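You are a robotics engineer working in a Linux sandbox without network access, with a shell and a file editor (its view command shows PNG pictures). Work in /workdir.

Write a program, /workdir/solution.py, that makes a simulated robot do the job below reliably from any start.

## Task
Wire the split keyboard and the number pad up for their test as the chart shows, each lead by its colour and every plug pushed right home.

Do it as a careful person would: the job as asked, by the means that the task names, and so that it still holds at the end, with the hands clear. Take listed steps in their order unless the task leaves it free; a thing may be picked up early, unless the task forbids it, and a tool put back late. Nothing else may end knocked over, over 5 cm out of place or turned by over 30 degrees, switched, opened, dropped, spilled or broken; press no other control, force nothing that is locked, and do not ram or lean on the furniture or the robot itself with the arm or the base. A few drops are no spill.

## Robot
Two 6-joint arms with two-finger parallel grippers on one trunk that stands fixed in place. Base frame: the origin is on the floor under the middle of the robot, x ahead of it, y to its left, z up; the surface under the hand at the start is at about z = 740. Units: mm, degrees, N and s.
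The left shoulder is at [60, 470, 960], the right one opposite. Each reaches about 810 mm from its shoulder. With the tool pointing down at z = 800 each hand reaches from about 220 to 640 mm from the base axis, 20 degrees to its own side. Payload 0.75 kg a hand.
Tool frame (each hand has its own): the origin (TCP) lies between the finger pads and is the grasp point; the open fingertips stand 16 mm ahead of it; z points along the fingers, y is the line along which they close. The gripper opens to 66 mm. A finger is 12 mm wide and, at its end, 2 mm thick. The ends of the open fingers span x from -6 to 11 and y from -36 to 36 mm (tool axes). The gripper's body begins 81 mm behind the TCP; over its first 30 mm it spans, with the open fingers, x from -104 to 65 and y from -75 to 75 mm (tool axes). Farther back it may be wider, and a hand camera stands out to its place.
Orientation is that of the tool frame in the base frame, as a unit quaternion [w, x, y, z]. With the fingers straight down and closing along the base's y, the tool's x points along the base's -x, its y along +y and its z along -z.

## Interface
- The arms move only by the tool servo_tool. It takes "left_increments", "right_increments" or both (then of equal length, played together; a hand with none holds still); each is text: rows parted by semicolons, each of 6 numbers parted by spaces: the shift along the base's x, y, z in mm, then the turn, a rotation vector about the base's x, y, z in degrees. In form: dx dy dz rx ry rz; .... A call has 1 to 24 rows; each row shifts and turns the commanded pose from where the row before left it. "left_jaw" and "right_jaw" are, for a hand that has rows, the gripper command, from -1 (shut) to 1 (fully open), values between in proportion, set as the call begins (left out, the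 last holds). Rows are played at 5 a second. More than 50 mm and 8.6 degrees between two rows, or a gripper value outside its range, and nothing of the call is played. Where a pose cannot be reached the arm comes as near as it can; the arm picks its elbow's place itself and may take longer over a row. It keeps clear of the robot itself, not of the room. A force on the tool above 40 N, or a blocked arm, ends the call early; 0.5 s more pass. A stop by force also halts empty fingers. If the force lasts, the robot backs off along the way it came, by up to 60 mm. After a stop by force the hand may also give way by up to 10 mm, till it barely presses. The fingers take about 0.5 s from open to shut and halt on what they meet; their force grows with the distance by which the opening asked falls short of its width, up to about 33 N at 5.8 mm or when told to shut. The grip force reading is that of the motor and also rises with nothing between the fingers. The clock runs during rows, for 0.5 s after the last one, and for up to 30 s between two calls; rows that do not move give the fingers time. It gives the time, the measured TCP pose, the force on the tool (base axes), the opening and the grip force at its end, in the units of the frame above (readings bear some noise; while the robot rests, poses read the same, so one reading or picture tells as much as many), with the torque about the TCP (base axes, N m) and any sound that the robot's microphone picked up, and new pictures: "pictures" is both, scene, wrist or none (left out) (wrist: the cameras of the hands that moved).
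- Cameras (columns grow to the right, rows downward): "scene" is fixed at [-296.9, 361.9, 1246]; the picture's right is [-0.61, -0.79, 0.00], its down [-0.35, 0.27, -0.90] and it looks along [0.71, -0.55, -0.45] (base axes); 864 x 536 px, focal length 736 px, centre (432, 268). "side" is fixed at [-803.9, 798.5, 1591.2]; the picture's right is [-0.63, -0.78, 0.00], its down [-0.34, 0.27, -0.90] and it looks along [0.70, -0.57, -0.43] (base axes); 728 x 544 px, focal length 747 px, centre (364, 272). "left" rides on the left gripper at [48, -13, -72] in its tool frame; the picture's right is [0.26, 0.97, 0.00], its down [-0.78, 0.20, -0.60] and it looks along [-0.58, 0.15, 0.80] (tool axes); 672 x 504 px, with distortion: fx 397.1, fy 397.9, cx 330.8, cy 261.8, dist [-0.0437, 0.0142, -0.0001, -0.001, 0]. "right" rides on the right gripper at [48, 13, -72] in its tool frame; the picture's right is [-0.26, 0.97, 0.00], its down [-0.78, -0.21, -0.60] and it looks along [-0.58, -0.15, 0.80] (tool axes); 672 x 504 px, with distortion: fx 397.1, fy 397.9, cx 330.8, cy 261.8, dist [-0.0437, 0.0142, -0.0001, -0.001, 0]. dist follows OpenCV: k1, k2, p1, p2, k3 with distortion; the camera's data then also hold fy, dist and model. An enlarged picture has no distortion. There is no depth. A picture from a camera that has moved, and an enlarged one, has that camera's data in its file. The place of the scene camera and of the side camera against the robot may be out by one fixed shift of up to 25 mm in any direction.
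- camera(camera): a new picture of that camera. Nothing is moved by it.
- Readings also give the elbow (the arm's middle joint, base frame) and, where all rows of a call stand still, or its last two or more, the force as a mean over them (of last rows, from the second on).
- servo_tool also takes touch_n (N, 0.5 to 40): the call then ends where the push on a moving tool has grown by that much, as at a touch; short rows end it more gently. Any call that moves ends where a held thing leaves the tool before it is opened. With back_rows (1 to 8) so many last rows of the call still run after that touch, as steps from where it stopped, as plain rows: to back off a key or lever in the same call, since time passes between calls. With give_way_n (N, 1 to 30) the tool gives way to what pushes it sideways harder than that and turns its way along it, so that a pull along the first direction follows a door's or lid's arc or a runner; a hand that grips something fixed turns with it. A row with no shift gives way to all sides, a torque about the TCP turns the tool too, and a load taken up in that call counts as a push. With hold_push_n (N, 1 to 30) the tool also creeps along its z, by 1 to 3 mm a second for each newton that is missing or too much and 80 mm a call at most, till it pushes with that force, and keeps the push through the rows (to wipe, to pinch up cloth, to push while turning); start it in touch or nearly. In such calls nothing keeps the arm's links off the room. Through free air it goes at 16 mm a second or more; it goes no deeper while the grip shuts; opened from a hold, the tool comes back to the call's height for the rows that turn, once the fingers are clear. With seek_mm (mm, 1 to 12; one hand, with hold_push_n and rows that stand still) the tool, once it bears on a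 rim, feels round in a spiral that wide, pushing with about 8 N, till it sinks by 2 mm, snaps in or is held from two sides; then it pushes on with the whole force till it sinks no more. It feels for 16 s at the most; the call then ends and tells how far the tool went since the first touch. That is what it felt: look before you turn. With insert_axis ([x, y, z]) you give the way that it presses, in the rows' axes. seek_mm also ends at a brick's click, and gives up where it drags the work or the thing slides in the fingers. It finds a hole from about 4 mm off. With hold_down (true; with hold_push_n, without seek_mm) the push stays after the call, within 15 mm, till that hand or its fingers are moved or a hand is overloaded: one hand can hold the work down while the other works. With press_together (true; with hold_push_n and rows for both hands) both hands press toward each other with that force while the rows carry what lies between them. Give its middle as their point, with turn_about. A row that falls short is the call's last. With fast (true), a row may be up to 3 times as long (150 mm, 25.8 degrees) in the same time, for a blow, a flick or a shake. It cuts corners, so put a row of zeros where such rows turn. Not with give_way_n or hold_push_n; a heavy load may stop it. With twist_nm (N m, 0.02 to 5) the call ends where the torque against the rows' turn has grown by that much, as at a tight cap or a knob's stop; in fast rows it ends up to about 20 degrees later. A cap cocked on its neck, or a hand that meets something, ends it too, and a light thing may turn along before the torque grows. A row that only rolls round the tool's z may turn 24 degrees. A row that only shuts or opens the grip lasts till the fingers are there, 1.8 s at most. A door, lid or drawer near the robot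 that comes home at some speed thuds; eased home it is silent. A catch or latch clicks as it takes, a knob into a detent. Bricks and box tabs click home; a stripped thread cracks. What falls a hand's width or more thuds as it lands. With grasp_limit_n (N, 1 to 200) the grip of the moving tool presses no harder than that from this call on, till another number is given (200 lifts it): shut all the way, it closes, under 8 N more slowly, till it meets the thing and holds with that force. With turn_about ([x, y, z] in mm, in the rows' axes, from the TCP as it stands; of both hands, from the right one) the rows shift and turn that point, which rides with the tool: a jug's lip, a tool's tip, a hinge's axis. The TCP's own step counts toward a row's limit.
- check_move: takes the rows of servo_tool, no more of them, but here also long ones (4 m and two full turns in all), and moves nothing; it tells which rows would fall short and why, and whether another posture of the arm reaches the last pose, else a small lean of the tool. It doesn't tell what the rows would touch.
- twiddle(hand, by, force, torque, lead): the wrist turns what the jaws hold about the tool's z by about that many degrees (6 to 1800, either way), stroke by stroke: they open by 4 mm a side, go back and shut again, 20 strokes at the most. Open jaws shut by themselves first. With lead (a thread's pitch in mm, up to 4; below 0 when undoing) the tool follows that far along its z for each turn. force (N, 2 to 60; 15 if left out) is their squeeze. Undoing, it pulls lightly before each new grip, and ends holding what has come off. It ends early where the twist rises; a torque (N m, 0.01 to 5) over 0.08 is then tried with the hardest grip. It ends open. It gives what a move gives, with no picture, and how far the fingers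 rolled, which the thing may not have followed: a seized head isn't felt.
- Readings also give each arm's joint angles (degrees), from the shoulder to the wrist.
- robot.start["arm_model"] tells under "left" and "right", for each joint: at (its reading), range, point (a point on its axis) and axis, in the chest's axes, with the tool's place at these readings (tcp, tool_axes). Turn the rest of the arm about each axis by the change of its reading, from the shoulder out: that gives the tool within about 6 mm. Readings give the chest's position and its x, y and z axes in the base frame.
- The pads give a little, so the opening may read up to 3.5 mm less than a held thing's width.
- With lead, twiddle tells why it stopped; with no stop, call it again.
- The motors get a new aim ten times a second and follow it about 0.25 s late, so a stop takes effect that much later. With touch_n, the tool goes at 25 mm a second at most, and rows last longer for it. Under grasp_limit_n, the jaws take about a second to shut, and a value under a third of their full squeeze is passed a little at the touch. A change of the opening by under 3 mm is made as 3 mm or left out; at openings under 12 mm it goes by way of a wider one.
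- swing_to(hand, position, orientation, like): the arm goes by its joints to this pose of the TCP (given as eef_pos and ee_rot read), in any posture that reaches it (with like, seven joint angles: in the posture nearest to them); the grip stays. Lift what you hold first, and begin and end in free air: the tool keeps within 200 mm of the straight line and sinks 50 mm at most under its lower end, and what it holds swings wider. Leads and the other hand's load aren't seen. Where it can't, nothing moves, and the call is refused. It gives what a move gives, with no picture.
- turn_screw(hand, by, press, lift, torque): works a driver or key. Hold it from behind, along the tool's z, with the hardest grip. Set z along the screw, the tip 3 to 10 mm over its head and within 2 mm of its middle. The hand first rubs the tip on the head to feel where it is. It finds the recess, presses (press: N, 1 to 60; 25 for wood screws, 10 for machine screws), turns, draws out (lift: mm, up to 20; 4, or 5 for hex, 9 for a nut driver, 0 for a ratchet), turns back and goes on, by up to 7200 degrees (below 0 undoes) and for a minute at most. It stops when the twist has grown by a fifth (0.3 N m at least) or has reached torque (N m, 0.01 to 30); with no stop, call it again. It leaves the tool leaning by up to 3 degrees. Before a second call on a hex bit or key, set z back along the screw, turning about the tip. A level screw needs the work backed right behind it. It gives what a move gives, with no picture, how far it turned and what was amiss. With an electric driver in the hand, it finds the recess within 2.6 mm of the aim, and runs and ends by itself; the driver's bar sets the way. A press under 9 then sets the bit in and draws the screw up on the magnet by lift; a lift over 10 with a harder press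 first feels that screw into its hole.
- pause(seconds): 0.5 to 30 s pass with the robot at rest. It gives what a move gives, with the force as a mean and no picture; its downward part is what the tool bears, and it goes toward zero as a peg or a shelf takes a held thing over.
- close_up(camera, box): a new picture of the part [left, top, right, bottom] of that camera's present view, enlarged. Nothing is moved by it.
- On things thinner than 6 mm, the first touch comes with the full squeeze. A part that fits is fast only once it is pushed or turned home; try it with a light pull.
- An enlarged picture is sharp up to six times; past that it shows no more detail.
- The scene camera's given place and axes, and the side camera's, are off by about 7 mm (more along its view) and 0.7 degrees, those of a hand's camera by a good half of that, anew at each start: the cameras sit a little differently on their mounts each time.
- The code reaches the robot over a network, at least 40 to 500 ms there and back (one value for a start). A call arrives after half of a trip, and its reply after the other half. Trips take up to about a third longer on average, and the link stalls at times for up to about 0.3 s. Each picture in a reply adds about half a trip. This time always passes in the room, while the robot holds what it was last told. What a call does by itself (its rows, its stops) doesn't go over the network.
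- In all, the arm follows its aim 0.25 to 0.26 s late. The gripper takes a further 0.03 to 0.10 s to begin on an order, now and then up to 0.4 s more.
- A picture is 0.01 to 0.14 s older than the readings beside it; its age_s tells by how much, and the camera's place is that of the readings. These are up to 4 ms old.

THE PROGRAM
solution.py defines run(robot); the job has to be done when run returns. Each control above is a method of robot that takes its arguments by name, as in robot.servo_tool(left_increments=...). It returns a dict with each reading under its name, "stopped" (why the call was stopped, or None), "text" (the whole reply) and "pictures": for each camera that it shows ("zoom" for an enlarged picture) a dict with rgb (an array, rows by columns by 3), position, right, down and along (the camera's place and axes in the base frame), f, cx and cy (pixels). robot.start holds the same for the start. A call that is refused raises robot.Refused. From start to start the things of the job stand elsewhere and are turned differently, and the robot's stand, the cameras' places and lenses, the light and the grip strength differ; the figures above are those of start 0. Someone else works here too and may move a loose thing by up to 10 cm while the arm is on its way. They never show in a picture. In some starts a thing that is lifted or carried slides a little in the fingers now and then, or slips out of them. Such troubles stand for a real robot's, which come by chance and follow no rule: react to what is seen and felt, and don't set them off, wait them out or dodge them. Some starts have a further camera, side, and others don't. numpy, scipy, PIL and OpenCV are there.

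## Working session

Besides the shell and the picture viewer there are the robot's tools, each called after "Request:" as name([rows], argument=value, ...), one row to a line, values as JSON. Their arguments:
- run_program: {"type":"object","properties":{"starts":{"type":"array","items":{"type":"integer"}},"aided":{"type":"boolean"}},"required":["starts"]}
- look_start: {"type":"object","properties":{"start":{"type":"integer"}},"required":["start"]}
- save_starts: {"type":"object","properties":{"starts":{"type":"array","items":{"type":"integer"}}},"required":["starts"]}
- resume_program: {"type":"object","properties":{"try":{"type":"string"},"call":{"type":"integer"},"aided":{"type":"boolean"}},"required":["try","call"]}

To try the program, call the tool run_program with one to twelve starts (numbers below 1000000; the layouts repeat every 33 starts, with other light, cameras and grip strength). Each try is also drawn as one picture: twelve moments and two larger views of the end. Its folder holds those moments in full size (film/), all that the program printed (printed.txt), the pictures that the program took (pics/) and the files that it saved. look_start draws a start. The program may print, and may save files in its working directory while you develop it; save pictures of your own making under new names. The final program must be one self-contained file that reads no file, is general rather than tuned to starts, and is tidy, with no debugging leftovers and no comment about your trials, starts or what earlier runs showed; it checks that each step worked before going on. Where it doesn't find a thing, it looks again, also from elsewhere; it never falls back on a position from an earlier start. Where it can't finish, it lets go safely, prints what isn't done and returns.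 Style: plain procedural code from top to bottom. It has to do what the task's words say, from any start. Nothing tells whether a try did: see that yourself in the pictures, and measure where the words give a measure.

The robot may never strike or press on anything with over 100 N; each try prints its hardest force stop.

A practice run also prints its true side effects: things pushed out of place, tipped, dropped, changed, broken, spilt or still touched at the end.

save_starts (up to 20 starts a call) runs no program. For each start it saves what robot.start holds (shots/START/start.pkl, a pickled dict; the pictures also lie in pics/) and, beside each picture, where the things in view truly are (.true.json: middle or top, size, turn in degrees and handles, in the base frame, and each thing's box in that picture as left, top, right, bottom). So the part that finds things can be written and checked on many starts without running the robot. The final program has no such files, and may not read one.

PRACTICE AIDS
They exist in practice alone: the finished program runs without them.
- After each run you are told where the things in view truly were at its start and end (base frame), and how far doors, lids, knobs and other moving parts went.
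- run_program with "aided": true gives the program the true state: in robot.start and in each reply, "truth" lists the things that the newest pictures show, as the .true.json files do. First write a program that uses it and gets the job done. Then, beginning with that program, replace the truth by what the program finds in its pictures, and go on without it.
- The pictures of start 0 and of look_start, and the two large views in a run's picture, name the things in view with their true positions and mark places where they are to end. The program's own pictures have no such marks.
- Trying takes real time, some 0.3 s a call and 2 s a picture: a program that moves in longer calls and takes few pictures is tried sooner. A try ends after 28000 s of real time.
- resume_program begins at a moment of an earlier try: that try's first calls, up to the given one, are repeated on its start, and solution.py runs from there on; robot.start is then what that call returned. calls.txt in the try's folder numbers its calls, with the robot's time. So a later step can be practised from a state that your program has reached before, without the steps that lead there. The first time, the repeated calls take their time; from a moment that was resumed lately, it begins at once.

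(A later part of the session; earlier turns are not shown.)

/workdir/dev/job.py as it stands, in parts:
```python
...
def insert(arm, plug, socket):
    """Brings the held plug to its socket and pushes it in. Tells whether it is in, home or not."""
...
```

```bash
cd /workdir; cat dev/motion.py dev/devices.py
```

```text
from fingers import *  # DEV

# ---------------------------------------------------------------- moving the arms

DOWN = np.diag([-1.0, 1.0, -1.0])
JOINTS = [0, 1, 3, 4, 5, 6]  # which of the seven angles that are read belong to joints that move
SLACK = np.radians([0.5, 1.3, 0.9, 0.45, 0.35, 0.35])  # how far a joint's aim can swing before friction lets it follow
STIFFNESS = np.array([80, 250, 225, 55, 110, 35]) * 1000.0  # N mm a radian
WEIGHT = np.array([0, 0, 8.5])  # the joints sag as under this load on the tool
MISREAD = np.radians([0.7, 0.5, 0.7, 3, 2, 3])  # how far a joint may truly stand from its reading
DRIFT = np.r_[14, 14, 24, np.radians([3.5] * 3)]  # the most by which the aim that the robot holds may differ from the one counted
OPEN = 66.0
GRIPPER = np.array(list(itertools.product((-104, 57), (-75, 75), (-81, -111))))  # the corners of its body, in the tool frame
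CAMERA = np.array([(68, -30, -62), (68, 30, -62)])


def hand_pose(position, yaw=0.0, tilt=0.0, lean=0.0):
    """Fingers down, tilted forward, leant to the side and then turned about the vertical (degrees)."""
    yaw, tilt, lean = np.radians([yaw, tilt, lean])
    return frame(turn([0, 0, yaw]) @ turn([lean, 0, 0]) @ turn([0, -tilt, 0]) @ DOWN, position)


def read_pose(reply, side):
    return frame(Rotation.from_quat(np.roll(reply[side + '_ee_rot'], -1)).as_matrix(), reply[side + '_eef_pos'])


def make_arm(robot, side):
    model, chest = robot.start['arm_model'][side], np.array(robot.start['chest position'])
    axes = np.array(model['axis'])[JOINTS]
    pose = read_pose(robot.start, side)
    mount = inverse(pose) @ make_view(robot.start['pictures'][side])['pose']
    arm = {'robot': robot, 'side': side, 'axes': axes / norm(axes, axis=1)[:, None],
           'pivots': np.array(model['point'])[JOINTS] + chest, 'rest': np.radians(model['at'])[JOINTS],
           'limits': np.radians(model['range'])[JOINTS].T,
           'tool': frame(Rotation.from_matrix(np.array(model['tool_axes']).T).as_matrix(), model['tcp'] + chest),
           'aim': pose, 'drift': np.zeros(6), 'slack': SLACK, 'offsets': np.zeros(6), 'edges': [], 'snapped': False, 'wall': -np.inf,
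           'stated mount': mount, 'mount': mount, 'view': make_view(robot.start['pictures'][side])}
    note(arm, robot.start)
    return arm


def note(arm, reply):
    """Takes over the readings of a reply. 'read' and 'aim' are poses as the robot counts them; 'pose' and 'joints' are corrected."""
    side = arm['side']
    arm['read'], arm['width'] = read_pose(reply, side), reply[side + '_width']
    arm['force'] = np.array(reply.get(side + '_mean force', reply[side + '_force']))  # DEV
    arm['joints'] = joints_for(arm, arm['read'], np.radians(reply[side + '_joint angles'])[JOINTS])[0] + arm['offsets']
    arm['pose'] = pose_for(arm, arm['joints'])[0]


def pose_for(arm, joints):
    """The tool's pose at these joint angles, and how it moves with each of them."""
    pose, axes, pivots = np.eye(4), [], []
    for axis, pivot, swing in zip(arm['axes'], arm['pivots'], turn(arm['axes'] * (joints - arm['rest'])[:, None])):
        axes.append(pose[:3, :3] @ axis)
        pivots.append(place(pose, pivot))
        pose = pose @ frame(swing, pivot - swing @ pivot)
    pose = pose @ arm['tool']
    return pose, np.vstack([np.cross(axes, pose[:3, 3] - pivots).T, np.transpose(axes)])


def difference(start, end):
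    """The shift and the turn from one pose to another, in the base's axes."""
    return np.r_[end[:3, 3] - start[:3, 3], turn_vector(end[:3, :3] @ start[:3, :3].T)]


def joints_for(arm, pose, joints):
    """The joint angles for a pose that lie nearest to the given ones, and whether they reach it."""
    scale = np.array([1, 1, 1, 200, 200, 200.0])
    for _ in range(50):
        now, slope = pose_for(arm, joints)
        miss, slope = difference(now, pose) * scale, slope * scale[:, None]
        if norm(miss) < 0.002:
            break
        damping = np.eye(6) * (1 + 10 * norm(miss))
        joints = np.clip(joints + np.linalg.solve(slope.T @ slope + damping, slope.T @ miss), *arm['limits'])
    return joints, norm(miss) < 0.1


def wrist_room(joints):
    """The angle by which the wrist could bend back before it comes too near to straight, where it would spin round."""
    return joints[4] * np.cos(joints[3]) + 9 * (joints[4] * np.sin(joints[3])) ** 2 - np.radians(8)


def bent(arm, pose, joints):
    """The pose, tilted back as far as the wrist needs, and its joint angles that lie nearest to the given ones."""
    for _ in range(5):
        found = joints_for(arm, pose, joints)[0]
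        if wrist_room(found) > -0.01:
            break
        pose = frame(turn(-0.7 * wrist_room(found) * pose_for(arm, found)[1][3:, 2]) @ pose[:3, :3], pose[:3, 3])
    return pose, found


def posture(arm, pose):
    """The joint angles for a pose, or None if a joint has no room there or the gripper would meet the stand or the wall."""
    x, y, _ = place(pose, GRIPPER).min(0)
    if x < (180 if pose[2, 3] < 800 else 150) or y < arm['wall'] + 5 or abs(heading(pose)) > 160:
        return None
    out, sense = pose[:3, 3] - arm['pivots'][0], arm['axes'][0, 2]
    swing = np.degrees(np.arctan2(out[1], out[0])) * sense
    joints, reached = joints_for(arm, pose, np.radians([swing, 30, 90, 0, 55, swing - sense * heading(pose)]))
    room = np.minimum(joints - arm['limits'][0], arm['limits'][1] - joints).min()
    return joints if reached and room > np.radians(4) and joints[4] > 0 else None


def can_reach(arm, pose):
    joints = posture(arm, pose)
    return joints is not None and wrist_room(joints) > np.radians(2)


def route(start, end, stride):
    """Evenly spaced poses up to end; the hand turns about the vertical by way of straight ahead."""
    yaws = np.radians([heading(start), heading(end)])
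    first, last = (turn([0, 0, -yaw]) @ pose[:3, :3] for yaw, pose in zip(yaws, (start, end)))
    rest, shift = turn_vector(last @ first.T), end[:3, 3] - start[:3, 3]
    count = int(max(norm(shift) / stride, np.degrees(abs(yaws[1] - yaws[0]) + norm(rest)) / 8)) + 1
    return [frame(turn([0, 0, np.interp(share, (0, 1), yaws)]) @ turn(share * rest) @ first, start[:3, 3] + share * shift)
            for share in np.arange(1, count + 1) / count]


def play(arm, poses, opening=None, **options):
    """Plays the poses as rows. Gives the reply of the last call."""
    side = arm['side']
    if opening is not None:
        options[side + '_jaw'] = float(np.clip(2 * opening / OPEN - 1, -1, 1))
    for first in range(0, len(poses), 24):
        part = [arm['aim']] + poses[first:first + 24]
        rows = [difference(a, b) * [1, 1, 1, *np.degrees([1, 1, 1])] for a, b in zip(part, part[1:])]
        options[side + '_increments'] = '; '.join(' '.join('%.4f' % value for value in row) for row in rows)
        reply = arm['robot'].servo_tool(**options)
        note(arm, reply)
        halted = reply['stopped'] or 'out of reach' in reply['text']
        arm['aim'] = arm['read'] if halted else part[-1]
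        arm['snapped'] |= 'snap' in reply['text']
        trace_move(arm, reply, options, len(rows))  # DEV
        if halted:
            reply['stopped'] = halted
            break
    return reply


def drifted(pose, drift):
    """A pose shifted along the base's axes and turned about its own."""
    return frame(pose[:3, :3] @ turn(drift[3:]), pose[:3, 3] + drift[:3])


def aim_for(arm, joints, change, push=(0, 0, 0)):
    """What to command so that the soft joints, coming by this change, rest at these angles and give this push."""
    sag = (WEIGHT + push) @ pose_for(arm, joints)[1][:3] / STIFFNESS
    way = np.clip(change / np.radians(0.08), -1, 1)
    return drifted(pose_for(arm, joints - arm['offsets'] + sag + way * arm['slack'] / 2)[0], arm['drift'])


def learn_lag(arm, travel, change):
    """Learns from where the joints have come to rest, after this travel with this last change, how they lag behind their aim."""
    slope = pose_for(arm, arm['joints'])[1]
    aim = joints_for(arm, drifted(arm['aim'], -arm['drift']), arm['joints'])[0] + arm['offsets']
    lag = aim - arm['joints'] - WEIGHT @ slope[:3] / STIFFNESS
    way = np.where(abs(change) > np.radians(0.3), change, travel)
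    followed = np.minimum(abs(travel), abs(way)) > np.radians(0.12)
    way = np.sign(np.where(followed, way, lag))
    error = (lag - way * arm['slack'] / 2) * (followed | (abs(lag) > arm['slack'] / 2))
    far = np.interp(np.degrees(abs(travel).max()), (3, 20), (0, 1))
    drift = arm['drift'] + np.r_[slope[:3] @ error, slope[3:] @ error @ arm['pose'][:3, :3]] * (0.4 + 0.6 * far)
    arm['drift'] = np.clip(drift, -DRIFT, DRIFT)
    arm['slack'] = np.clip(arm['slack'] + error * way * 0.5 * (1 - far), 0.6 * SLACK, 2.5 * SLACK)


def go(arm, *targets, opening=None, stride=45, push=(0, 0, 0), free=True):
    """Moves through the targets; in free air it learns from how the joints lag. Gives the reply."""
    poses, before, joints, start = [arm['aim']], arm['joints'], arm['joints'], arm['pose']
    for target in targets:
        path = joints
        for pose in route(start, target, 100):
            coming, joints = joints, bent(arm, pose, joints)[1]
        change, start = joints - coming, target
        for pose in route(poses[-1], aim_for(arm, joints, change, push), stride):
            pose, path = bent(arm, pose, path)
            poses += route(poses[-1], pose, 49)
    reply = play(arm, poses[1:] + poses[-1:], opening)
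    if free and not reply['stopped']:
        learn_lag(arm, arm['joints'] - before, change)
    trace_go(arm, before, joints, change, push, free, reply)  # DEV
    return reply


def settle(arm, target, within, tries=3, point=(0, 0, 0), **options):
    """Goes to the target and corrects till a point of the tool lies within so many millimetres along each axis."""
    for _ in range(tries):
        go(arm, target, **options)
        if (abs(place(arm['pose'], point) - place(target, point)) < within).all():
            break


def look(arm, point=None, zoom=1.0):
    """A picture of the hand's camera; with a point, enlarged around that."""
    side = arm['side']
    if point is None:
        view = make_view(arm['robot'].camera(camera=side)['pictures'][side])
    else:
        size = np.array(arm['view']['grey'].shape[::-1])
        spot = pixels({**arm['view'], 'pose': arm['pose'] @ arm['mount']}, point)
        corner = np.clip(spot - size / zoom / 2, 0, size - size / zoom)
        box = [int(value) for value in np.r_[corner, corner + size / zoom]]
        view = make_view(arm['robot'].close_up(camera=side, box=box)['pictures']['zoom'])
    view['hand'] = view['pose'] @ inverse(arm['read'] @ arm['stated mount']) @ arm['pose']
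    view['pose'] = view['hand'] @ arm['mount']
    view = hiding(view, [place(view['hand'], finger) for finger in both_fingers(FINGER, arm['width'])], 0.4)
    trace_view(arm, view)  # DEV
    return view


def fit_offsets(arm):
    """How far the joints stand from their readings, by the edges seen so far: most run along the base's axes."""
    offsets = np.zeros(6)
    for width in np.radians([5, 3, 2, 1.2, 0.8, 0.5, 0.5, 0.4]):
        rows = [np.c_[np.eye(6), offsets] / MISREAD[:, None]]
        for joints, normals, lengths in arm['edges']:
            pose, slope = pose_for(arm, joints + offsets)
            normals = normals @ pose[:3, :3].T
            axes = np.eye(3)[abs(normals).argmin(1)]
            misses = (normals * axes).sum(1)
            weights = np.sqrt(lengths / 100) / np.radians(1) / (1 + (misses / width) ** 2)
            rows.append(np.c_[np.cross(normals, axes) @ slope[3:], misses] * weights[:, None])
        rows = np.vstack(rows)
        offsets = offsets - np.linalg.lstsq(rows[:, :6], rows[:, 6], rcond=None)[0]
    return offsets


def look_square(arm, far):
    """A picture of the hand's camera, whose straight edges up to x = far are first used to correct the joints' readings."""
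    view, joints = look(arm), arm['joints'] - arm['offsets']
    normals, lengths = straight_edges(view, far)
    arm['edges'].append((joints, normals @ view['hand'][:3, :3], lengths))
    arm['offsets'] = fit_offsets(arm)
    arm['joints'] = joints + arm['offsets']
    arm['pose'] = pose_for(arm, arm['joints'])[0]
    view.update(hand=arm['pose'], pose=arm['pose'] @ arm['mount'])
    say('offsets', arm['side'], np.degrees(arm['offsets']))  # DEV
    trace_view(arm, view)  # DEV
    return view
from motion import *  # DEV

# ---------------------------------------------------------------- the devices

ROW = {'right half': (-8, 452, 0), 'left half': (0, 305, 0), 'number pad': (-8, 178, 0),
       'tester': (0, 0, 0), 'microphone': (0, -167, 0), 'supply': (0, -270, 0)}  # roughly where the faces stand, from the tester's
BENCH = np.array([(-250, -420), (0, 580)])  # the corners of the table before the devices, likewise; a wall stands along its right end
SOCKET_HEIGHT = 780.0
PARK = {'left': (280, 330, 1000), 'right': (280, -470, 1000)}
CARRY = 825.0  # a height of the hand at which it clears the leads and the plugs that are in


def fly(arm, target, opening=None):
    """Takes the empty hand to a pose in free air, over all that lies between."""
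    start = arm['pose']
    level = max(900.0, min(start[2, 3], target[2, 3]))
    near = norm(start[:2, 3] - target[:2, 3]) < 110 and abs(heading(start) - heading(target)) < 30
    over = [moved(pose, (0, max(0, arm['wall'] + 140 - pose[1, 3]), max(0, level - pose[2, 3]))) for pose in (start, target)]
    return go(arm, *[pose for pose, end in zip(over, (start, target)) if not near and norm(pose - end) > 5], target, opening=opening)


def take_arm(job, side):
    """Gives the arm of this side, with the other one out of its way."""
    other = job['arms']['right' if side == 'left' else 'left']
    if norm(other['pose'][:3, 3] - PARK[other['side']]) > 30:
        fly(other, hand_pose(PARK[other['side']]))
    return job['arms'][side]


def calibrate(arm):
    """Finds where the camera sits on the hand, from the fingertips in the mean of some pictures of the table."""
    pictures = []
    for step in range(6):
        x, y, z = PARK[arm['side']]
        fly(arm, hand_pose((x + 20 * step, y - np.sign(y) * 50 * step, z - 20), 0, -15), OPEN)
        pictures.append(look(arm)['soft'])
        if step > 0:
            mount, quality = fit_mount({**arm['view'], 'soft': np.mean(pictures, 0), 'pose': arm['stated mount']}, arm['width'])
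            say('mount', arm['side'], six(mount, arm['stated mount']), quality)  # DEV
            if quality > 0.93 - 0.06 * step:
                arm['mount'] = mount
                return


def viewpoint(point, tilt):
    """The hand's pose for a look at a point of a face, such that the fingers hide only what is above it."""
    return hand_pose(point + (-30 - tilt, 0, 110 - tilt), 0, tilt)


def serving(job, point, leans=(0,)):
    """The arm, tilt and lean for work on a point near the faces: an arm that is stretched out, or a straight wrist, is hard to steer."""
    def merit(choice):
        side, tilt, lean = choice
        poses = (hand_pose(point + (-45, 0, 10), 0, tilt + 9, lean), hand_pose(point + (-20, 0, 10), 0, tilt, lean), viewpoint(point, tilt))
        postures = [posture(job['arms'][side], pose) for pose in poses]
        if any(joints is None for joints in postures):
            return -200 - tilt - abs(lean) - abs(point[1] - PARK[side][1])
        bend, room = np.degrees([min(joints[2] for joints in postures), wrist_room(postures[0])])
        return min(bend, 70) + min(room, 3) - 0.4 * tilt - 0.2 * abs(lean) + 8 * (side == 'left')

    return max(itertools.product(PARK, (20, 25, 30), leans), key=merit)


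def find_row(job):
    """Finds the tester, and from it roughly where the other devices stand. Tells whether it was found."""
    arm = take_arm(job, 'right')
    for x, y in itertools.product((280, 350, 220), (-260, -330, -190)):
        fly(arm, hand_pose((x, y, 920), 0, 10), OPEN)
        face, quality = seek_face(look(arm), face_marks('tester'), frame(origin=(x + 200, y, SOCKET_HEIGHT)), (110, 70, 40))
        say('tester', six(face), quality)  # DEV
        job['places'] = {'tester': arm['pose'][:3, 3] - place(inverse(face), arm['pose'][:3, 3])}
        if quality > 0.5 and find_face(job, arm, 'tester', 0, 20):
            job['places'] = {device: job['places']['tester'] + shift for device, shift in ROW.items()}
            arm['wall'] = job['places']['tester'][1] + BENCH[0][1]
            return True
    return False


def find_face(job, arm, device, across, tilt):
    """Looks at a device from before a point of its face. Gives the view from there and the face's pose, or None."""
    marks = face_marks(device)
    for back, spread in (((0, 0, 0), (35, 35, 25)), ((-70, 0, 40), (90, 110, 40)), ((-40, 50, 20), (80, 80, 30))):
        for _ in range(3):
            guess = frame(origin=job['places'][device])
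            fly(arm, viewpoint(place(guess, on_face(across, 0)) + back, tilt), OPEN)
            view = look_square(arm, guess[0, 3] + 100)
            face, quality = seek_face(view, marks, guess, spread)
            say('survey', device, six(face), quality)  # DEV
            jot(view, 'face', pose=face, centres=[m['centre'] for m in marks])  # DEV
            if quality < 0.55:
                break
            job['places'][device] = face[:3, 3]
            if not any(back) and norm(face[:3, 3] - guess[:3, 3]) < 22:
                return view, face
            back, spread = (0, 0, 0), (20, 20, 20)
    return None


def push_to_rail(job, device):
    """Slides a keyboard back against the rail of its tray, which is to take the push on its plugs."""
    side, tilt, _ = serving(job, job['places'][device])
    arm, tilt = take_arm(job, side), max(tilt, 25)
    if find_face(job, arm, device, 0, tilt) is None:
        return
    hand, force = hand_pose((0, 0, 0), 0, tilt), 7
    hand = moved(hand, job['places'][device] + (0, 0, 3) - place(hand, TOE))
    go(arm, moved(hand, (-25, 0, 10)), moved(hand, (-12, 0, 0)), opening=44)
    go(arm, hand, stride=6, free=False)
    slid = arm['pose'][0, 3] - hand[0, 3]
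    for _ in range(20):
        lift = (force > 15) * force / 4  # its front feet may hang over the edge of the tray
        stopped = go(arm, moved(hand, (slid + 2, 0, 0)), stride=6, push=(force, 0, lift), free=False)['stopped']
        last, slid = slid, arm['pose'][0, 3] - hand[0, 3]
        say('rail', force, arm['pose'][:3, 3] - hand[:3, 3])  # DEV
        force = force + 4 if slid < last + 2 else min(force, 11)
        if stopped or force > (23 if job['places'][device][0] + slid < job['places']['tester'][0] - 8 else 15):
            break
    say('pushed', device, slid, arm['pose'][:3, 3] - hand[:3, 3])  # DEV
    job['places'][device] = job['places'][device] + (slid, 0, 0)
    go(arm, moved(hand, (slid - 12, 0, 0)), moved(hand, (slid - 50, 0, 70)))


def mouth_of(socket):
    return moved(socket['face'], on_face(socket['across'], 0))


def shows_mouth(socket, found):
    return any(norm(mark['centre'] - on_face(socket['across'], 0)) < 1 for mark, _ in found)


def survey(job, socket):
    """Looks at a socket with the empty hand that is to serve it, and notes its pose and the look of the face around it."""
    device, marks = socket['device'], face_marks(socket['device'])
    leans = (0,) if 'usb' in socket['kind'] else (0, -6, 6, -12, 12, -18, 18)
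    side, tilt, lean = serving(job, job['places'][device] + on_face(socket['across'], 0), leans)
    arm = take_arm(job, side)
    seen = find_face(job, arm, device, socket['across'], tilt)
    if seen is None:
        return False
    view, face = seen
    views = [look(arm, place(face, on_face(socket['across'], 0)), 2.3), view]
    face = fit_face(views, face, marks, (2, 1.5, 1), 0.55, np.r_[10, 10, 10, np.radians([0.7, 0.5, 3])], frame(origin=face[:3, 3]))[0]
    socket.update(side=side, tilt=tilt, lean=lean, face=face, patches=face_patches(views, face, marks))
    say('socket', device, socket['label'], side, tilt, lean, six(socket['face']), len(socket['patches']), ' '.join('%s%.1f' % (m[0][0], norm(m[2])) for m in D['misses']), true(device))  # DEV
    for v in views: jot(v, 'face', pose=face, centres=[m['centre'] for m in marks])  # DEV
    return True


def face_again(arm, socket):
    """Looks at a surveyed socket and fits its face anew. Gives the enlarged view and whether the mouth is seen empty, or None."""
    fly(arm, viewpoint(mouth_of(socket)[:3, 3], socket['tilt']), OPEN)
    views, expected = [look(arm, mouth_of(socket)[:3, 3], 2.3), look(arm)], level_frame(socket['face'])
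    start = vote(views[1], expected, socket['patches'], (15, 15), 3)[0]
    face, found, shown = fit_face(views, start, socket['patches'], (4, 1.5, 1), 0.7, np.r_[8, 5, 5, np.radians([0.7, 0.5, 2])], expected)
    say('again', socket['device'], socket['label'], six(face, socket['face']), len(found), shown, true(socket['device']))  # DEV
    for v in views: jot(v, 'face', pose=face, centres=[m['centre'] for m, _ in found])  # DEV
    if len(found) < max(3, 0.3 * shown):
        return None
    socket['face'] = face
    return views[0], shows_mouth(socket, found)


def gap_at(socket, view):
    """How far the plug in a socket stands out from home, or None if none is seen there."""
    mouth, length = mouth_of(socket), PINS[socket['kind']][0]
    fits = [fit_plug(view, socket['kind'], socket['colour'], mouth @ frame(origin=(-out, 0, 0)),
                     np.r_[4, np.r_[0.3, 0.3, np.radians([0.5, 1, 1])] * (1 + 2 * out / length)])
            for out in np.arange(0, length, 3)]
    pose, quality = max(fits, key=lambda fit: fit[1] * (norm(gap(mouth, fit[0])[1:3]) < 2.5))
    jot(view, 'plug', kind=socket['kind'], colour=socket['colour'], pose=pose, quality=quality)  # DEV
    say('gap', socket['kind'], six(pose, mouth), quality, [(round(float(q), 2), six(p, mouth)[:3].round(1)) for p, q in fits[:3]])  # DEV
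    return -gap(mouth, pose)[0] if quality > 0.35 and norm(gap(mouth, pose)[1:3]) < 2.5 else None
```

```bash
cd /workdir; cat dev/plugs.py dev/fingers.py; cat dev/hooks.py; cat dev/log.sh; python dev/build.py; python -c "
import sys; sys.path.insert(0,'dev'); import job; print('ok')"
```

```text
from faces import *  # DEV

# ---------------------------------------------------------------- the plugs
# A plug's frame: origin in its shoulder, where the pin leaves the body; x toward the tip, z up.

TABLE = 740.0
BODY, BOOT = 28.0, 10.0  # the lengths of a plug's body and of the boot behind it
MIDDLE = np.array([-BODY / 2, 0, 0])
CORD = 4.5  # the thickness of a lead
BODIES = {'small jack': (10.87, 10.87), 'large jack': (14.83, 14.83), 'power': (11.86, 11.86),
          'narrow usb': (15, 8.9), 'wide usb': (16, 9.9)}  # width, height
PINS = {'small jack': (14, 3.4, 3.4), 'large jack': (30, 6.25, 6.25), 'power': (9.5, 5.5, 5.5),
        'narrow usb': (6.5, 8.3, 2.6), 'wide usb': (9, 12, 4.6)}  # length, width, height
LEADS = {'black': 353, 'white': 334, 'yellow': 332, 'blue': 481, 'red': 308}  # how far apart the middles of a lead's plugs can lie
TINTS = {'red': (1, -1, 0), 'yellow': (0, 1, -1), 'blue': (-1, 0, 1),
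         'white': (1 / 3, 1 / 3, 1 / 3), 'black': (-1 / 3, -1 / 3, -1 / 3)}  # mixes of red, green and blue that grow with each colour


def plug_parts(kind):
    """The corner points of the convex parts of a plug: body, boot and pin."""
    (width, height), (length, broad, thick) = BODIES[kind], PINS[kind]
    angles = np.radians(np.arange(0, 360, 15) + 7.5)
    circle = np.stack([np.cos(angles), np.sin(angles)], 1)

    def ring(x, width, height, radius):
        return np.c_[np.full(len(angles), x), np.sign(circle) * [width / 2 - radius, height / 2 - radius] + radius * circle]

    flat = 'usb' in kind
    bevel = 1.4 if flat else 1.1
    body = [ring(x, width - 2 * less, height - 2 * less, (bevel if flat else width / 2) - less)
            for depth, less in ((0, bevel), (0.3 * bevel, 0.3 * bevel), (bevel, 0)) for x in (-depth, depth - BODY)]
    boot = [ring(x, 2 * radius, 2 * radius, radius) for x, radius in ((-BODY, 3.8), (-BODY - BOOT, 2.8))]
    pin = [ring(x, broad - 2 * less, thick - 2 * less, 0.1 if flat else broad / 2 - less)
           for x, less in ((0, 0), (length - 2, 0), (length, 0.7 if flat else 0.25 * broad))]
    return [np.vstack(part) for part in (body, boot, pin)]


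def outline(view, pose, parts, spacing):
    """Points on the visible outline of a plug, their outward directions in the picture, and which lie on the pin."""
    shown = [pixels(view, place(pose, part)).astype(np.float32) for part in parts]
    hulls = [cv2.convexHull(spots, returnPoints=False)[:, 0] for spots in shown]
    rims = [spots[hull] for spots, hull in zip(shown, hulls)]
    from_ahead = place(inverse(pose), view['pose'][:3, 3])[0] > 0
    rows = []
    for index, (part, hull, rim) in enumerate(zip(parts, hulls, rims)):
        covers = rims[:1] if index else rims[1:2 + from_ahead]
        ring = np.vstack([rim, rim[:1]])
        run = np.r_[0, np.cumsum(norm(np.diff(ring, axis=0), axis=1))]
        for at in np.arange(spacing / 2, run[-1], spacing):
            k = np.searchsorted(run, at) - 1
            share = (at - run[k]) / (run[k + 1] - run[k])
            out = (ring[k + 1] - ring[k])[::-1] * [1, -1] / (run[k + 1] - run[k])
            probe = tuple(map(float, ring[k] + share * (ring[k + 1] - ring[k]) + 2 * out))
            point = part[hull[k]] * (1 - share) + part[hull[(k + 1) % len(hull)]] * share
            if point[0] > 0.5 - BODY - BOOT and all(cv2.pointPolygonTest(cover, probe, False) < 0 for cover in covers):
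                rows.append(np.r_[point, out, index])
    rows = np.reshape(rows, (-1, 6))
    return rows[:, :3], rows[:, 3:5], rows[:, 5] == 2


def find_edges(view, colour, spots, outs, on_pin, reach):
    """For each point of an outline: where the nearest sharp edge lies, how sharp it is (0 to 1), and whether it is in view."""
    steps = np.arange(-int(reach) - 2, int(reach) + 3)
    sides = np.stack([-outs[:, 1], outs[:, 0]], 1)
    grid = spots[:, None] + steps[None, :, None] * outs[:, None]
    rgb = np.mean([cv2.remap(view['soft'], (grid + k * sides[:, None]).astype(np.float32), None, cv2.INTER_LINEAR,
                             borderMode=cv2.BORDER_REPLICATE) for k in (-3, -1.5, 0, 1.5, 3)], 0)
    level, own = rgb.mean(2), rgb @ TINTS[colour]
    fall = np.where(on_pin[:, None], abs(level[:, :-2] - level[:, 2:]), own[:, :-2] - own[:, 2:]) / (level.mean(1, keepdims=True) + 15)
    crests = np.clip(fall[:, 1:-1], 0, None) * (fall[:, 1:-1] >= fall[:, :-2]) * (fall[:, 1:-1] > fall[:, 2:])
    best = np.argmax(np.sqrt(crests) * np.exp(-0.5 * (steps[2:-2] / reach) ** 2), 1)
    rows = np.arange(len(spots))
    before, at, after = (fall[rows, best + k] for k in range(3))
    offset = steps[2:-2][best] + np.clip(0.5 * (before - after) / (before - 2 * at + after - 1e-9), -1, 1)
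    shown = sample(view['clear'], spots[:, None] + np.array([-3, 3])[:, None] * outs[:, None]).min(1) > 0.99
    return spots + outs * offset[:, None], shown * crests[rows, best] ** 2 / (crests[rows, best] ** 2 + 0.06 ** 2), shown


def fit_plug(view, kind, colour, guess, doubt):
    """The pose of a plug from its outline, and the share of that outline that the picture bears out."""
    parts, middle, step = plug_parts(kind), frame(origin=MIDDLE), np.zeros(6)

    def posed(step):
        return guess @ middle @ nudge(step) @ inverse(middle)

    def offsets(step):
        return ((pixels(view, place(posed(step), points)) - edges) * outs).sum(1) / scale

    for reach in (3, 2, 1.5, 1, 0.6, 0.4):
        scale = view['focal'][0] / norm(posed(step)[:3, 3] - view['pose'][:3, 3])
        points, outs, on_pin = outline(view, posed(step), parts, 1.2 * scale)
        if len(points) < 8:
            return guess, 0.0
        edges, sharp, shown = find_edges(view, colour, pixels(view, place(posed(step), points)), outs, on_pin, max(2, reach * scale))
        weight = sharp * np.where(on_pin, 0.6 if 'usb' in kind else 0.3, 1) / (reach / 4)
        step = solve(lambda step: (offsets(step) * weight)[:, None], step, doubt, 2)
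    return posed(step), (sharp * np.exp(-0.5 * (offsets(step) / max(0.25, 0.9 / scale)) ** 2)).sum() / max(shown.sum(), 0.3 * len(shown))


def table_map(view, plane, low, high, density=1):
    """The view as it falls on a part of a frame's x-y plane (rows along x), and where it is clear."""
    x, y = np.meshgrid(*[np.arange(start, end, 1 / density) for start, end in zip(low, high)], indexing='ij')
    spots = pixels(view, place(plane, np.stack([x, y, 0 * x], -1)))
    return sample(view['rgb'], spots), cv2.erode(np.float32(sample(view['clear'], spots) > 0.99), np.ones((3, 3)))


def colour_share(rgb, clear, colour):
    """From 0 to 1: whether a pixel of a map of the table may have a lead's colour."""
    light = rgb.mean(2)
    if colour not in ('white', 'black'):
        return clear * np.clip((rgb @ TINTS[colour] / (light + 8) - (0.5 if colour == 'red' else 0.3)) / 0.2, 0, 1)
    plain = clear * np.clip((0.45 - np.ptp(rgb, axis=2) / (light + 15)) / 0.1, 0, 1)
    sign = 1 if colour == 'white' else -1
    even = cv2.morphologyEx(clear * sign * np.log((cv2.blur(light, (3, 3)) + 8) / (np.median(light) + 8)), cv2.MORPH_CLOSE, np.ones((7, 7)))
    return plain * np.clip((cv2.morphologyEx(even, cv2.MORPH_TOPHAT, np.ones((35, 35))) - 0.08) / 0.15, 0, 1)


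def spot_plugs(view, kind, colour, low, high):
    """Where plugs of a colour seem to lie in a part of the table: (score, pose), the best first."""
    width, height = BODIES[kind]
    level, eye = TABLE + height / 2, view['pose'][:3, 3]
    rgb, clear = table_map(view, frame(origin=(0, 0, level)), low, high)
    own = np.float32(colour_share(rgb, clear, colour))
    seeds = 2 * np.argwhere(cv2.blur(own, (5, 5))[::2, ::2] > 0.6)
    if not len(seeds):
        return []
    rgb = cv2.GaussianBlur(rgb, (0, 0), 0.7)
    rise = np.stack(np.gradient(rgb @ TINTS[colour]), -1) / (rgb.mean(2, keepdims=True) + 10)
    rise = cv2.GaussianBlur(np.float32(clear[..., None] * rise / np.hypot(norm(rise, axis=2, keepdims=True), 0.07)), (0, 0), 0.8)
    layers, nearby = np.dstack([rise, own, 1 - clear]), cv2.dilate(cv2.blur(own, (3, 3)), np.ones((15, 15)))
    # Edges of the plug seen from above: place along it, half-width there, half-height there; ends have a half-width of zero.
    end = BODY / 2
    edges = [(x, width / 2, height / 2) for x in np.linspace(3 - end, end - 3, 5)]
    edges += [(-end - x, radius, radius) for x, radius in ((6, 3.2), (14, CORD / 2), (20, CORD / 2))]
    slopes, yaws = (seeds + low - eye[:2]) / (eye[2] - level), np.radians(np.arange(0, 360, 6))
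    scores = np.zeros((len(seeds), len(yaws)))
    for k, yaw in enumerate(yaws):
        along, across = turn([0, 0, yaw])[:2, :2].T

        def at(points, image=layers):
            return sample(image, (seeds[:, None] + points)[..., ::-1])

        def falling(points, out):
            seen = at(points)
            return np.clip(-seen[..., :2] @ out, 0, 1) + 0.25 * seen[..., 3]

        x, side, top = np.transpose(edges)
        slant = abs(slopes @ across)[:, None]
        reach = np.where((side != top) & ('usb' in kind), side + 0.8 * top * slant, np.hypot(side, top * slant))
        flanks = [falling(x[:, None] * along + sign * reach[..., None] * across, sign * across) for sign in (-1, 1)]
        reach = end + 0.3 * height * abs(slopes @ along)[:, None, None]
        corners = np.outer((-1, 1), across) * (width / 2 - 2)
        ends = [falling(sign * reach * along + corners, sign * along).mean(1) for sign in (-1, 1)]
        filled = at(np.outer((-9, -3, 3, 9), along))[..., 2:].sum(2).mean(1)
        cord = at(np.outer((-1, 1), along) * (end + 42), nearby) @ (1, -1)
        parts = [flank[:, :5].mean(1) for flank in flanks] + [np.mean(flanks, (0, 2), where=np.arange(8) > 4), np.mean(ends, 0)]
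        scores[:, k] = np.prod(parts, 0) ** 0.25 * filled * (1 + 0.1 * cord)
    best, found = scores.max(1), []
    for index in np.argsort(-best)[:np.sum(best > 0.35)]:
        if all(norm(seeds[index] - seeds[other]) > 16 for other in found):
            found.append(index)
    return [(best[k], frame(turn([0, 0, yaws[scores[k].argmax()]]), np.r_[seeds[k] + low, level]) @ frame(origin=-MIDDLE))
            for k in found]


def level_frame(pose):
    return frame(turn([0, 0, np.radians(heading(pose))]), pose[:3, 3])


def clutter_around(plug, views):
    """The points, in a plug's level frame, where other things have sharp edges; the first view that shows a place counts."""
    parts = [place(plug['pose'], part) for part in plug_parts(plug['kind'])]
    sharp, known = False, False
    for view in views:
        rgb, clear = table_map(hiding(view, parts, 0.4), level_frame(plug['pose']), (-160, -120), (60, 120), 2)
        steep = 2 * np.hypot(*np.gradient(np.log(cv2.GaussianBlur(rgb, (0, 0), 0.7) + 12), axis=(0, 1))).max(2)
        clear = cv2.erode(clear, np.ones((2, 2))) > 0
        sharp, known = np.where(known, sharp, clear & (steep > 0.2)), known | clear
    return np.argwhere(sharp) / 2 + (-160, -120)


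def cover_on(view, kind, pose):
    """For each small spot of a plug's back that shows another colour, how far it lies behind the shoulder."""
    width, height = BODIES[kind]
    rgb, clear = table_map(view, pose @ frame(origin=(0, 0, 0.4 * height)), (2 - BODY, -0.35 * width), (-1.5, 0.35 * width), 2)
    shade = np.log(rgb + 25)
    shade -= np.median(shade[clear == clear.max()], 0)
    return BODY - 2 - np.nonzero(clear * ((np.ptp(shade, axis=2) > 0.52) | (abs(shade.mean(2)) > 0.75)))[0] / 2


def is_covered(cover, behind):
    """Whether another lead lies on a plug at a grip or behind it, where the fingers would catch it."""
    return np.sum(cover > behind - 8) > 60
from plugs import *  # DEV

# ---------------------------------------------------------------- the fingers, in the tool frame

TOE, HEEL = np.array([-2.1, 0, 15.7]), np.array([7.6, 0, 16])  # the corners of a fingertip, far from the camera and near it
PINCH = np.array([2.75, 0, 11.5])  # where the axis of a held plug passes between the fingertips
FINGER = np.array([TOE, HEEL, (-2.1, 2.1, 15.7), (7.6, 2.1, 16), (-9, 1.9, -4), (11.9, 10.2, -4), (-19.5, 4.8, -34),
                   (16, 3.4, -24), (16.2, 18.3, -24), (-28, 7, -58), (20, 7, -50), (22, 36, -58)])  # y counts from its pad


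def both_fingers(points, width):
    return [(points + (0, width / 2, 0)) * (1, side, 1) for side in (1, -1)]


def fit_mount(view, width):
    """The camera's true place on the hand, from the outline of the fingertips in a view given in the tool frame, and a quality."""
    near, far = both_fingers(FINGER[[[4, 0], [0, 1], [3, 5]]], width)
    lines = np.vstack([near, far[:, ::-1]])
    points = (lines[:, :1] + np.diff(lines, axis=1) * np.linspace(0.1, 0.9, 12)[:, None]).reshape(-1, 3)
    along = np.diff(pixels(view, lines), axis=1)[:, 0]
    outs = np.repeat(along[:, ::-1] * [1, -1] / norm(along, axis=1)[:, None], 12, 0)
    local = place(inverse(view['pose']), points)
    shifts = np.mgrid[-11:11.1:0.8, -11:11.1:0.8, -18:18.1:2].reshape(3, -1).T
    spots = pixels(view, place(view['pose'], local + shifts[:, None]))
    light = np.log(view['soft'].mean(2) + 8)
    contrast = np.clip(sample(light, spots + 3 * outs) - sample(light, spots - 3 * outs), -0.2, 0.2).mean(1)
    step = np.r_[shifts[contrast.argmax()], 0, 0, 0]

    def seen(step):
        return pixels(view, place(view['pose'] @ nudge(step), local))

    def misses(step):
        return (((seen(step) - edges) * outs).sum(1) * sharp * 4 / reach)[:, None]

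    for reach in (6, 4, 3):
        edges, sharp, _ = find_edges(view, 'black', seen(step), outs, np.zeros(len(outs), bool), reach)
        step = solve(misses, step, np.r_[4, 4, 6, np.radians([0.3] * 3)], 2)
    return view['pose'] @ inverse(nudge(step)), np.mean(sharp * (abs(misses(step)[:, 0]) < 1))
"""Development hooks: logging, picture keeping, checkpoints."""
import sys, os, time, pickle, cv2, numpy as np
np.set_printoptions(precision=2, suppress=True, linewidth=200)
D = {'calls': 0, 'views': 0, 'out': None, 't0': time.time(), 'truth': {}, 'moves': []}
def say(*a):
    if D['out'] is None: D['out'] = open('out.txt', 'w', buffering=1)
    print(*[('%.2f' % x if isinstance(x, (float, np.floating)) else x) for x in a], file=D['out'])
def six(T, ref=None):
    from scipy.spatial.transform import Rotation
    if ref is not None: T = np.linalg.inv(ref) @ T
    return np.r_[T[:3, 3], np.degrees(Rotation.from_matrix(T[:3, :3]).as_rotvec())]
def trace_move(arm, reply, options, rows):
    extra = [l for l in reply['text'].split('\n') if not l.startswith(('time', 'left_', 'right_', 'chest', 'left joints', 'right joints'))]
    extra = [l[:330] for l in extra if not l.startswith('stops so far')]; opt = {k: v for k, v in options.items() if 'increments' not in k and 'jaw' not in k}
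    say('    #%d %s' % (D['calls'], arm['side'][0]), rows, 'at', arm['pose'][:3, 3], 'aim', arm['aim'][:3, 3] - arm['pose'][:3, 3], 'F', np.round(arm['force']), 'w', arm['width'], opt or '', *extra, 't%.0f/%.0f' % (reply['time'], time.time() - D['t0']))
    D['moves'].append((D['calls'], arm['side'], arm['pose'], arm['aim'], arm['joints'], arm['force']))
def trace_view(arm, view):
    os.makedirs('v', exist_ok=True)
    n = view['n'] = D['calls']
    cv2.imwrite('v/%04d.png' % n, view['rgb'][:, :, ::-1].astype(np.uint8), [cv2.IMWRITE_PNG_COMPRESSION, 1])
    meta = {k: v for k, v in view.items() if k not in ('rgb', 'soft', 'grey', 'clear')}
    meta.update(side=arm['side'], width=arm['width'], joints=arm['joints'], truth=D.get('last truth'))
    pickle.dump(meta, open('v/%04d.pkl' % n, 'wb'))
def jot(view, tag, **data):
    with open('marks.pkl', 'ab') as f: pickle.dump((view.get('n'), tag, data), f)
class Spy:
    def __init__(s, robot): s.robot = robot; s.start = robot.start; s.Refused = robot.Refused
    def __getattr__(s, name):
        if name.startswith('__'): raise AttributeError(name)
        f = getattr(s.robot, name)
        def call(**k):
            D['calls'] += 1
            r = f(**k)
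            if r.get('truth'): D['last truth'] = r['truth']
            return r
        return call
    def __reduce__(s): return (int, (0,))
def checkpoint(name, state):
    pickle.dump((state, D['calls']), open('cp_%04d_%s.pkl' % (D['calls'], name.replace(' ', '_')), 'wb'))
    say('CHECKPOINT', D['calls'], name)
def restore(robot):
    """If this is a resumed try, the checkpoint whose readings match."""
    import glob
    if robot.start['time'] < 1: return None
    want = open('/workdir/tmp/resume.txt').read().split()
    start = os.getcwd().split('_start')[-1]
    path = [p for p in want if '_start%s/' % start in p][0]
    state, D['calls'] = pickle.load(open(path, 'rb'))
    for arm in state['arms'].values(): arm['robot'] = robot
    say('RESUMED', path)
    return state
def true(name):
    t = [x for x in (D.get('last truth') or []) if all(w in x['name'] for w in name.split())]
    return 'T' + ' '.join('%s/%s/%s' % (np.round(x.get('centre', x.get('top')), 1).tolist(), x.get('yaw'), x.get('tilt', '')) for x in t[:2]) if t else ''
def wanted(order):
    only = open('/workdir/tmp/only.txt').read().split()
    return [s for s in order if not only or any(w in s['device'] for w in only)]

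def trace_go(arm, before, joints, change, push, free, reply):
    import motion
    aim = motion.joints_for(arm, arm['aim'], arm['joints'])[0]
    with open('moves.pkl', 'ab') as f:
        pickle.dump(dict(n=D['calls'], side=arm['side'], before=before, want=joints, change=change, got=arm['joints'], aim=aim, push=push, free=free,
                         stopped=reply['stopped'], sag=arm['drift'], offsets=arm['offsets'], slack=arm['slack'], pose=arm['pose'], force=arm['force'], width=arm['width'],
                         torque=reply[arm['side'] + '_ft_torque']), f)
#!/bin/bash
# log.sh RUN_START [pattern]: the main lines of a try
f=/workdir/runs/${1/_/_start}/out.txt
grep -v '^    #' $f | grep -E "${2:-^(ORDER|PLUG|PICK|MOVE|SWEEP|DRAW|TRY|PUSH|gap|gripped|BACK|RESULT|CHECKP)}" | sed -E 's/np\.(float64|int32)//g; s/array//g; s/, dtype=int32//g; s/  +/ /g; s/(\.[0-9])[0-9]+ /\1 /g' | tr -d "'" | sed -E 's/behind: |tilt: |lean: |turned: |width: |opening: |aside: |squeeze: //g' | cut -c1-${3:-150}
1515 lines
ok
```

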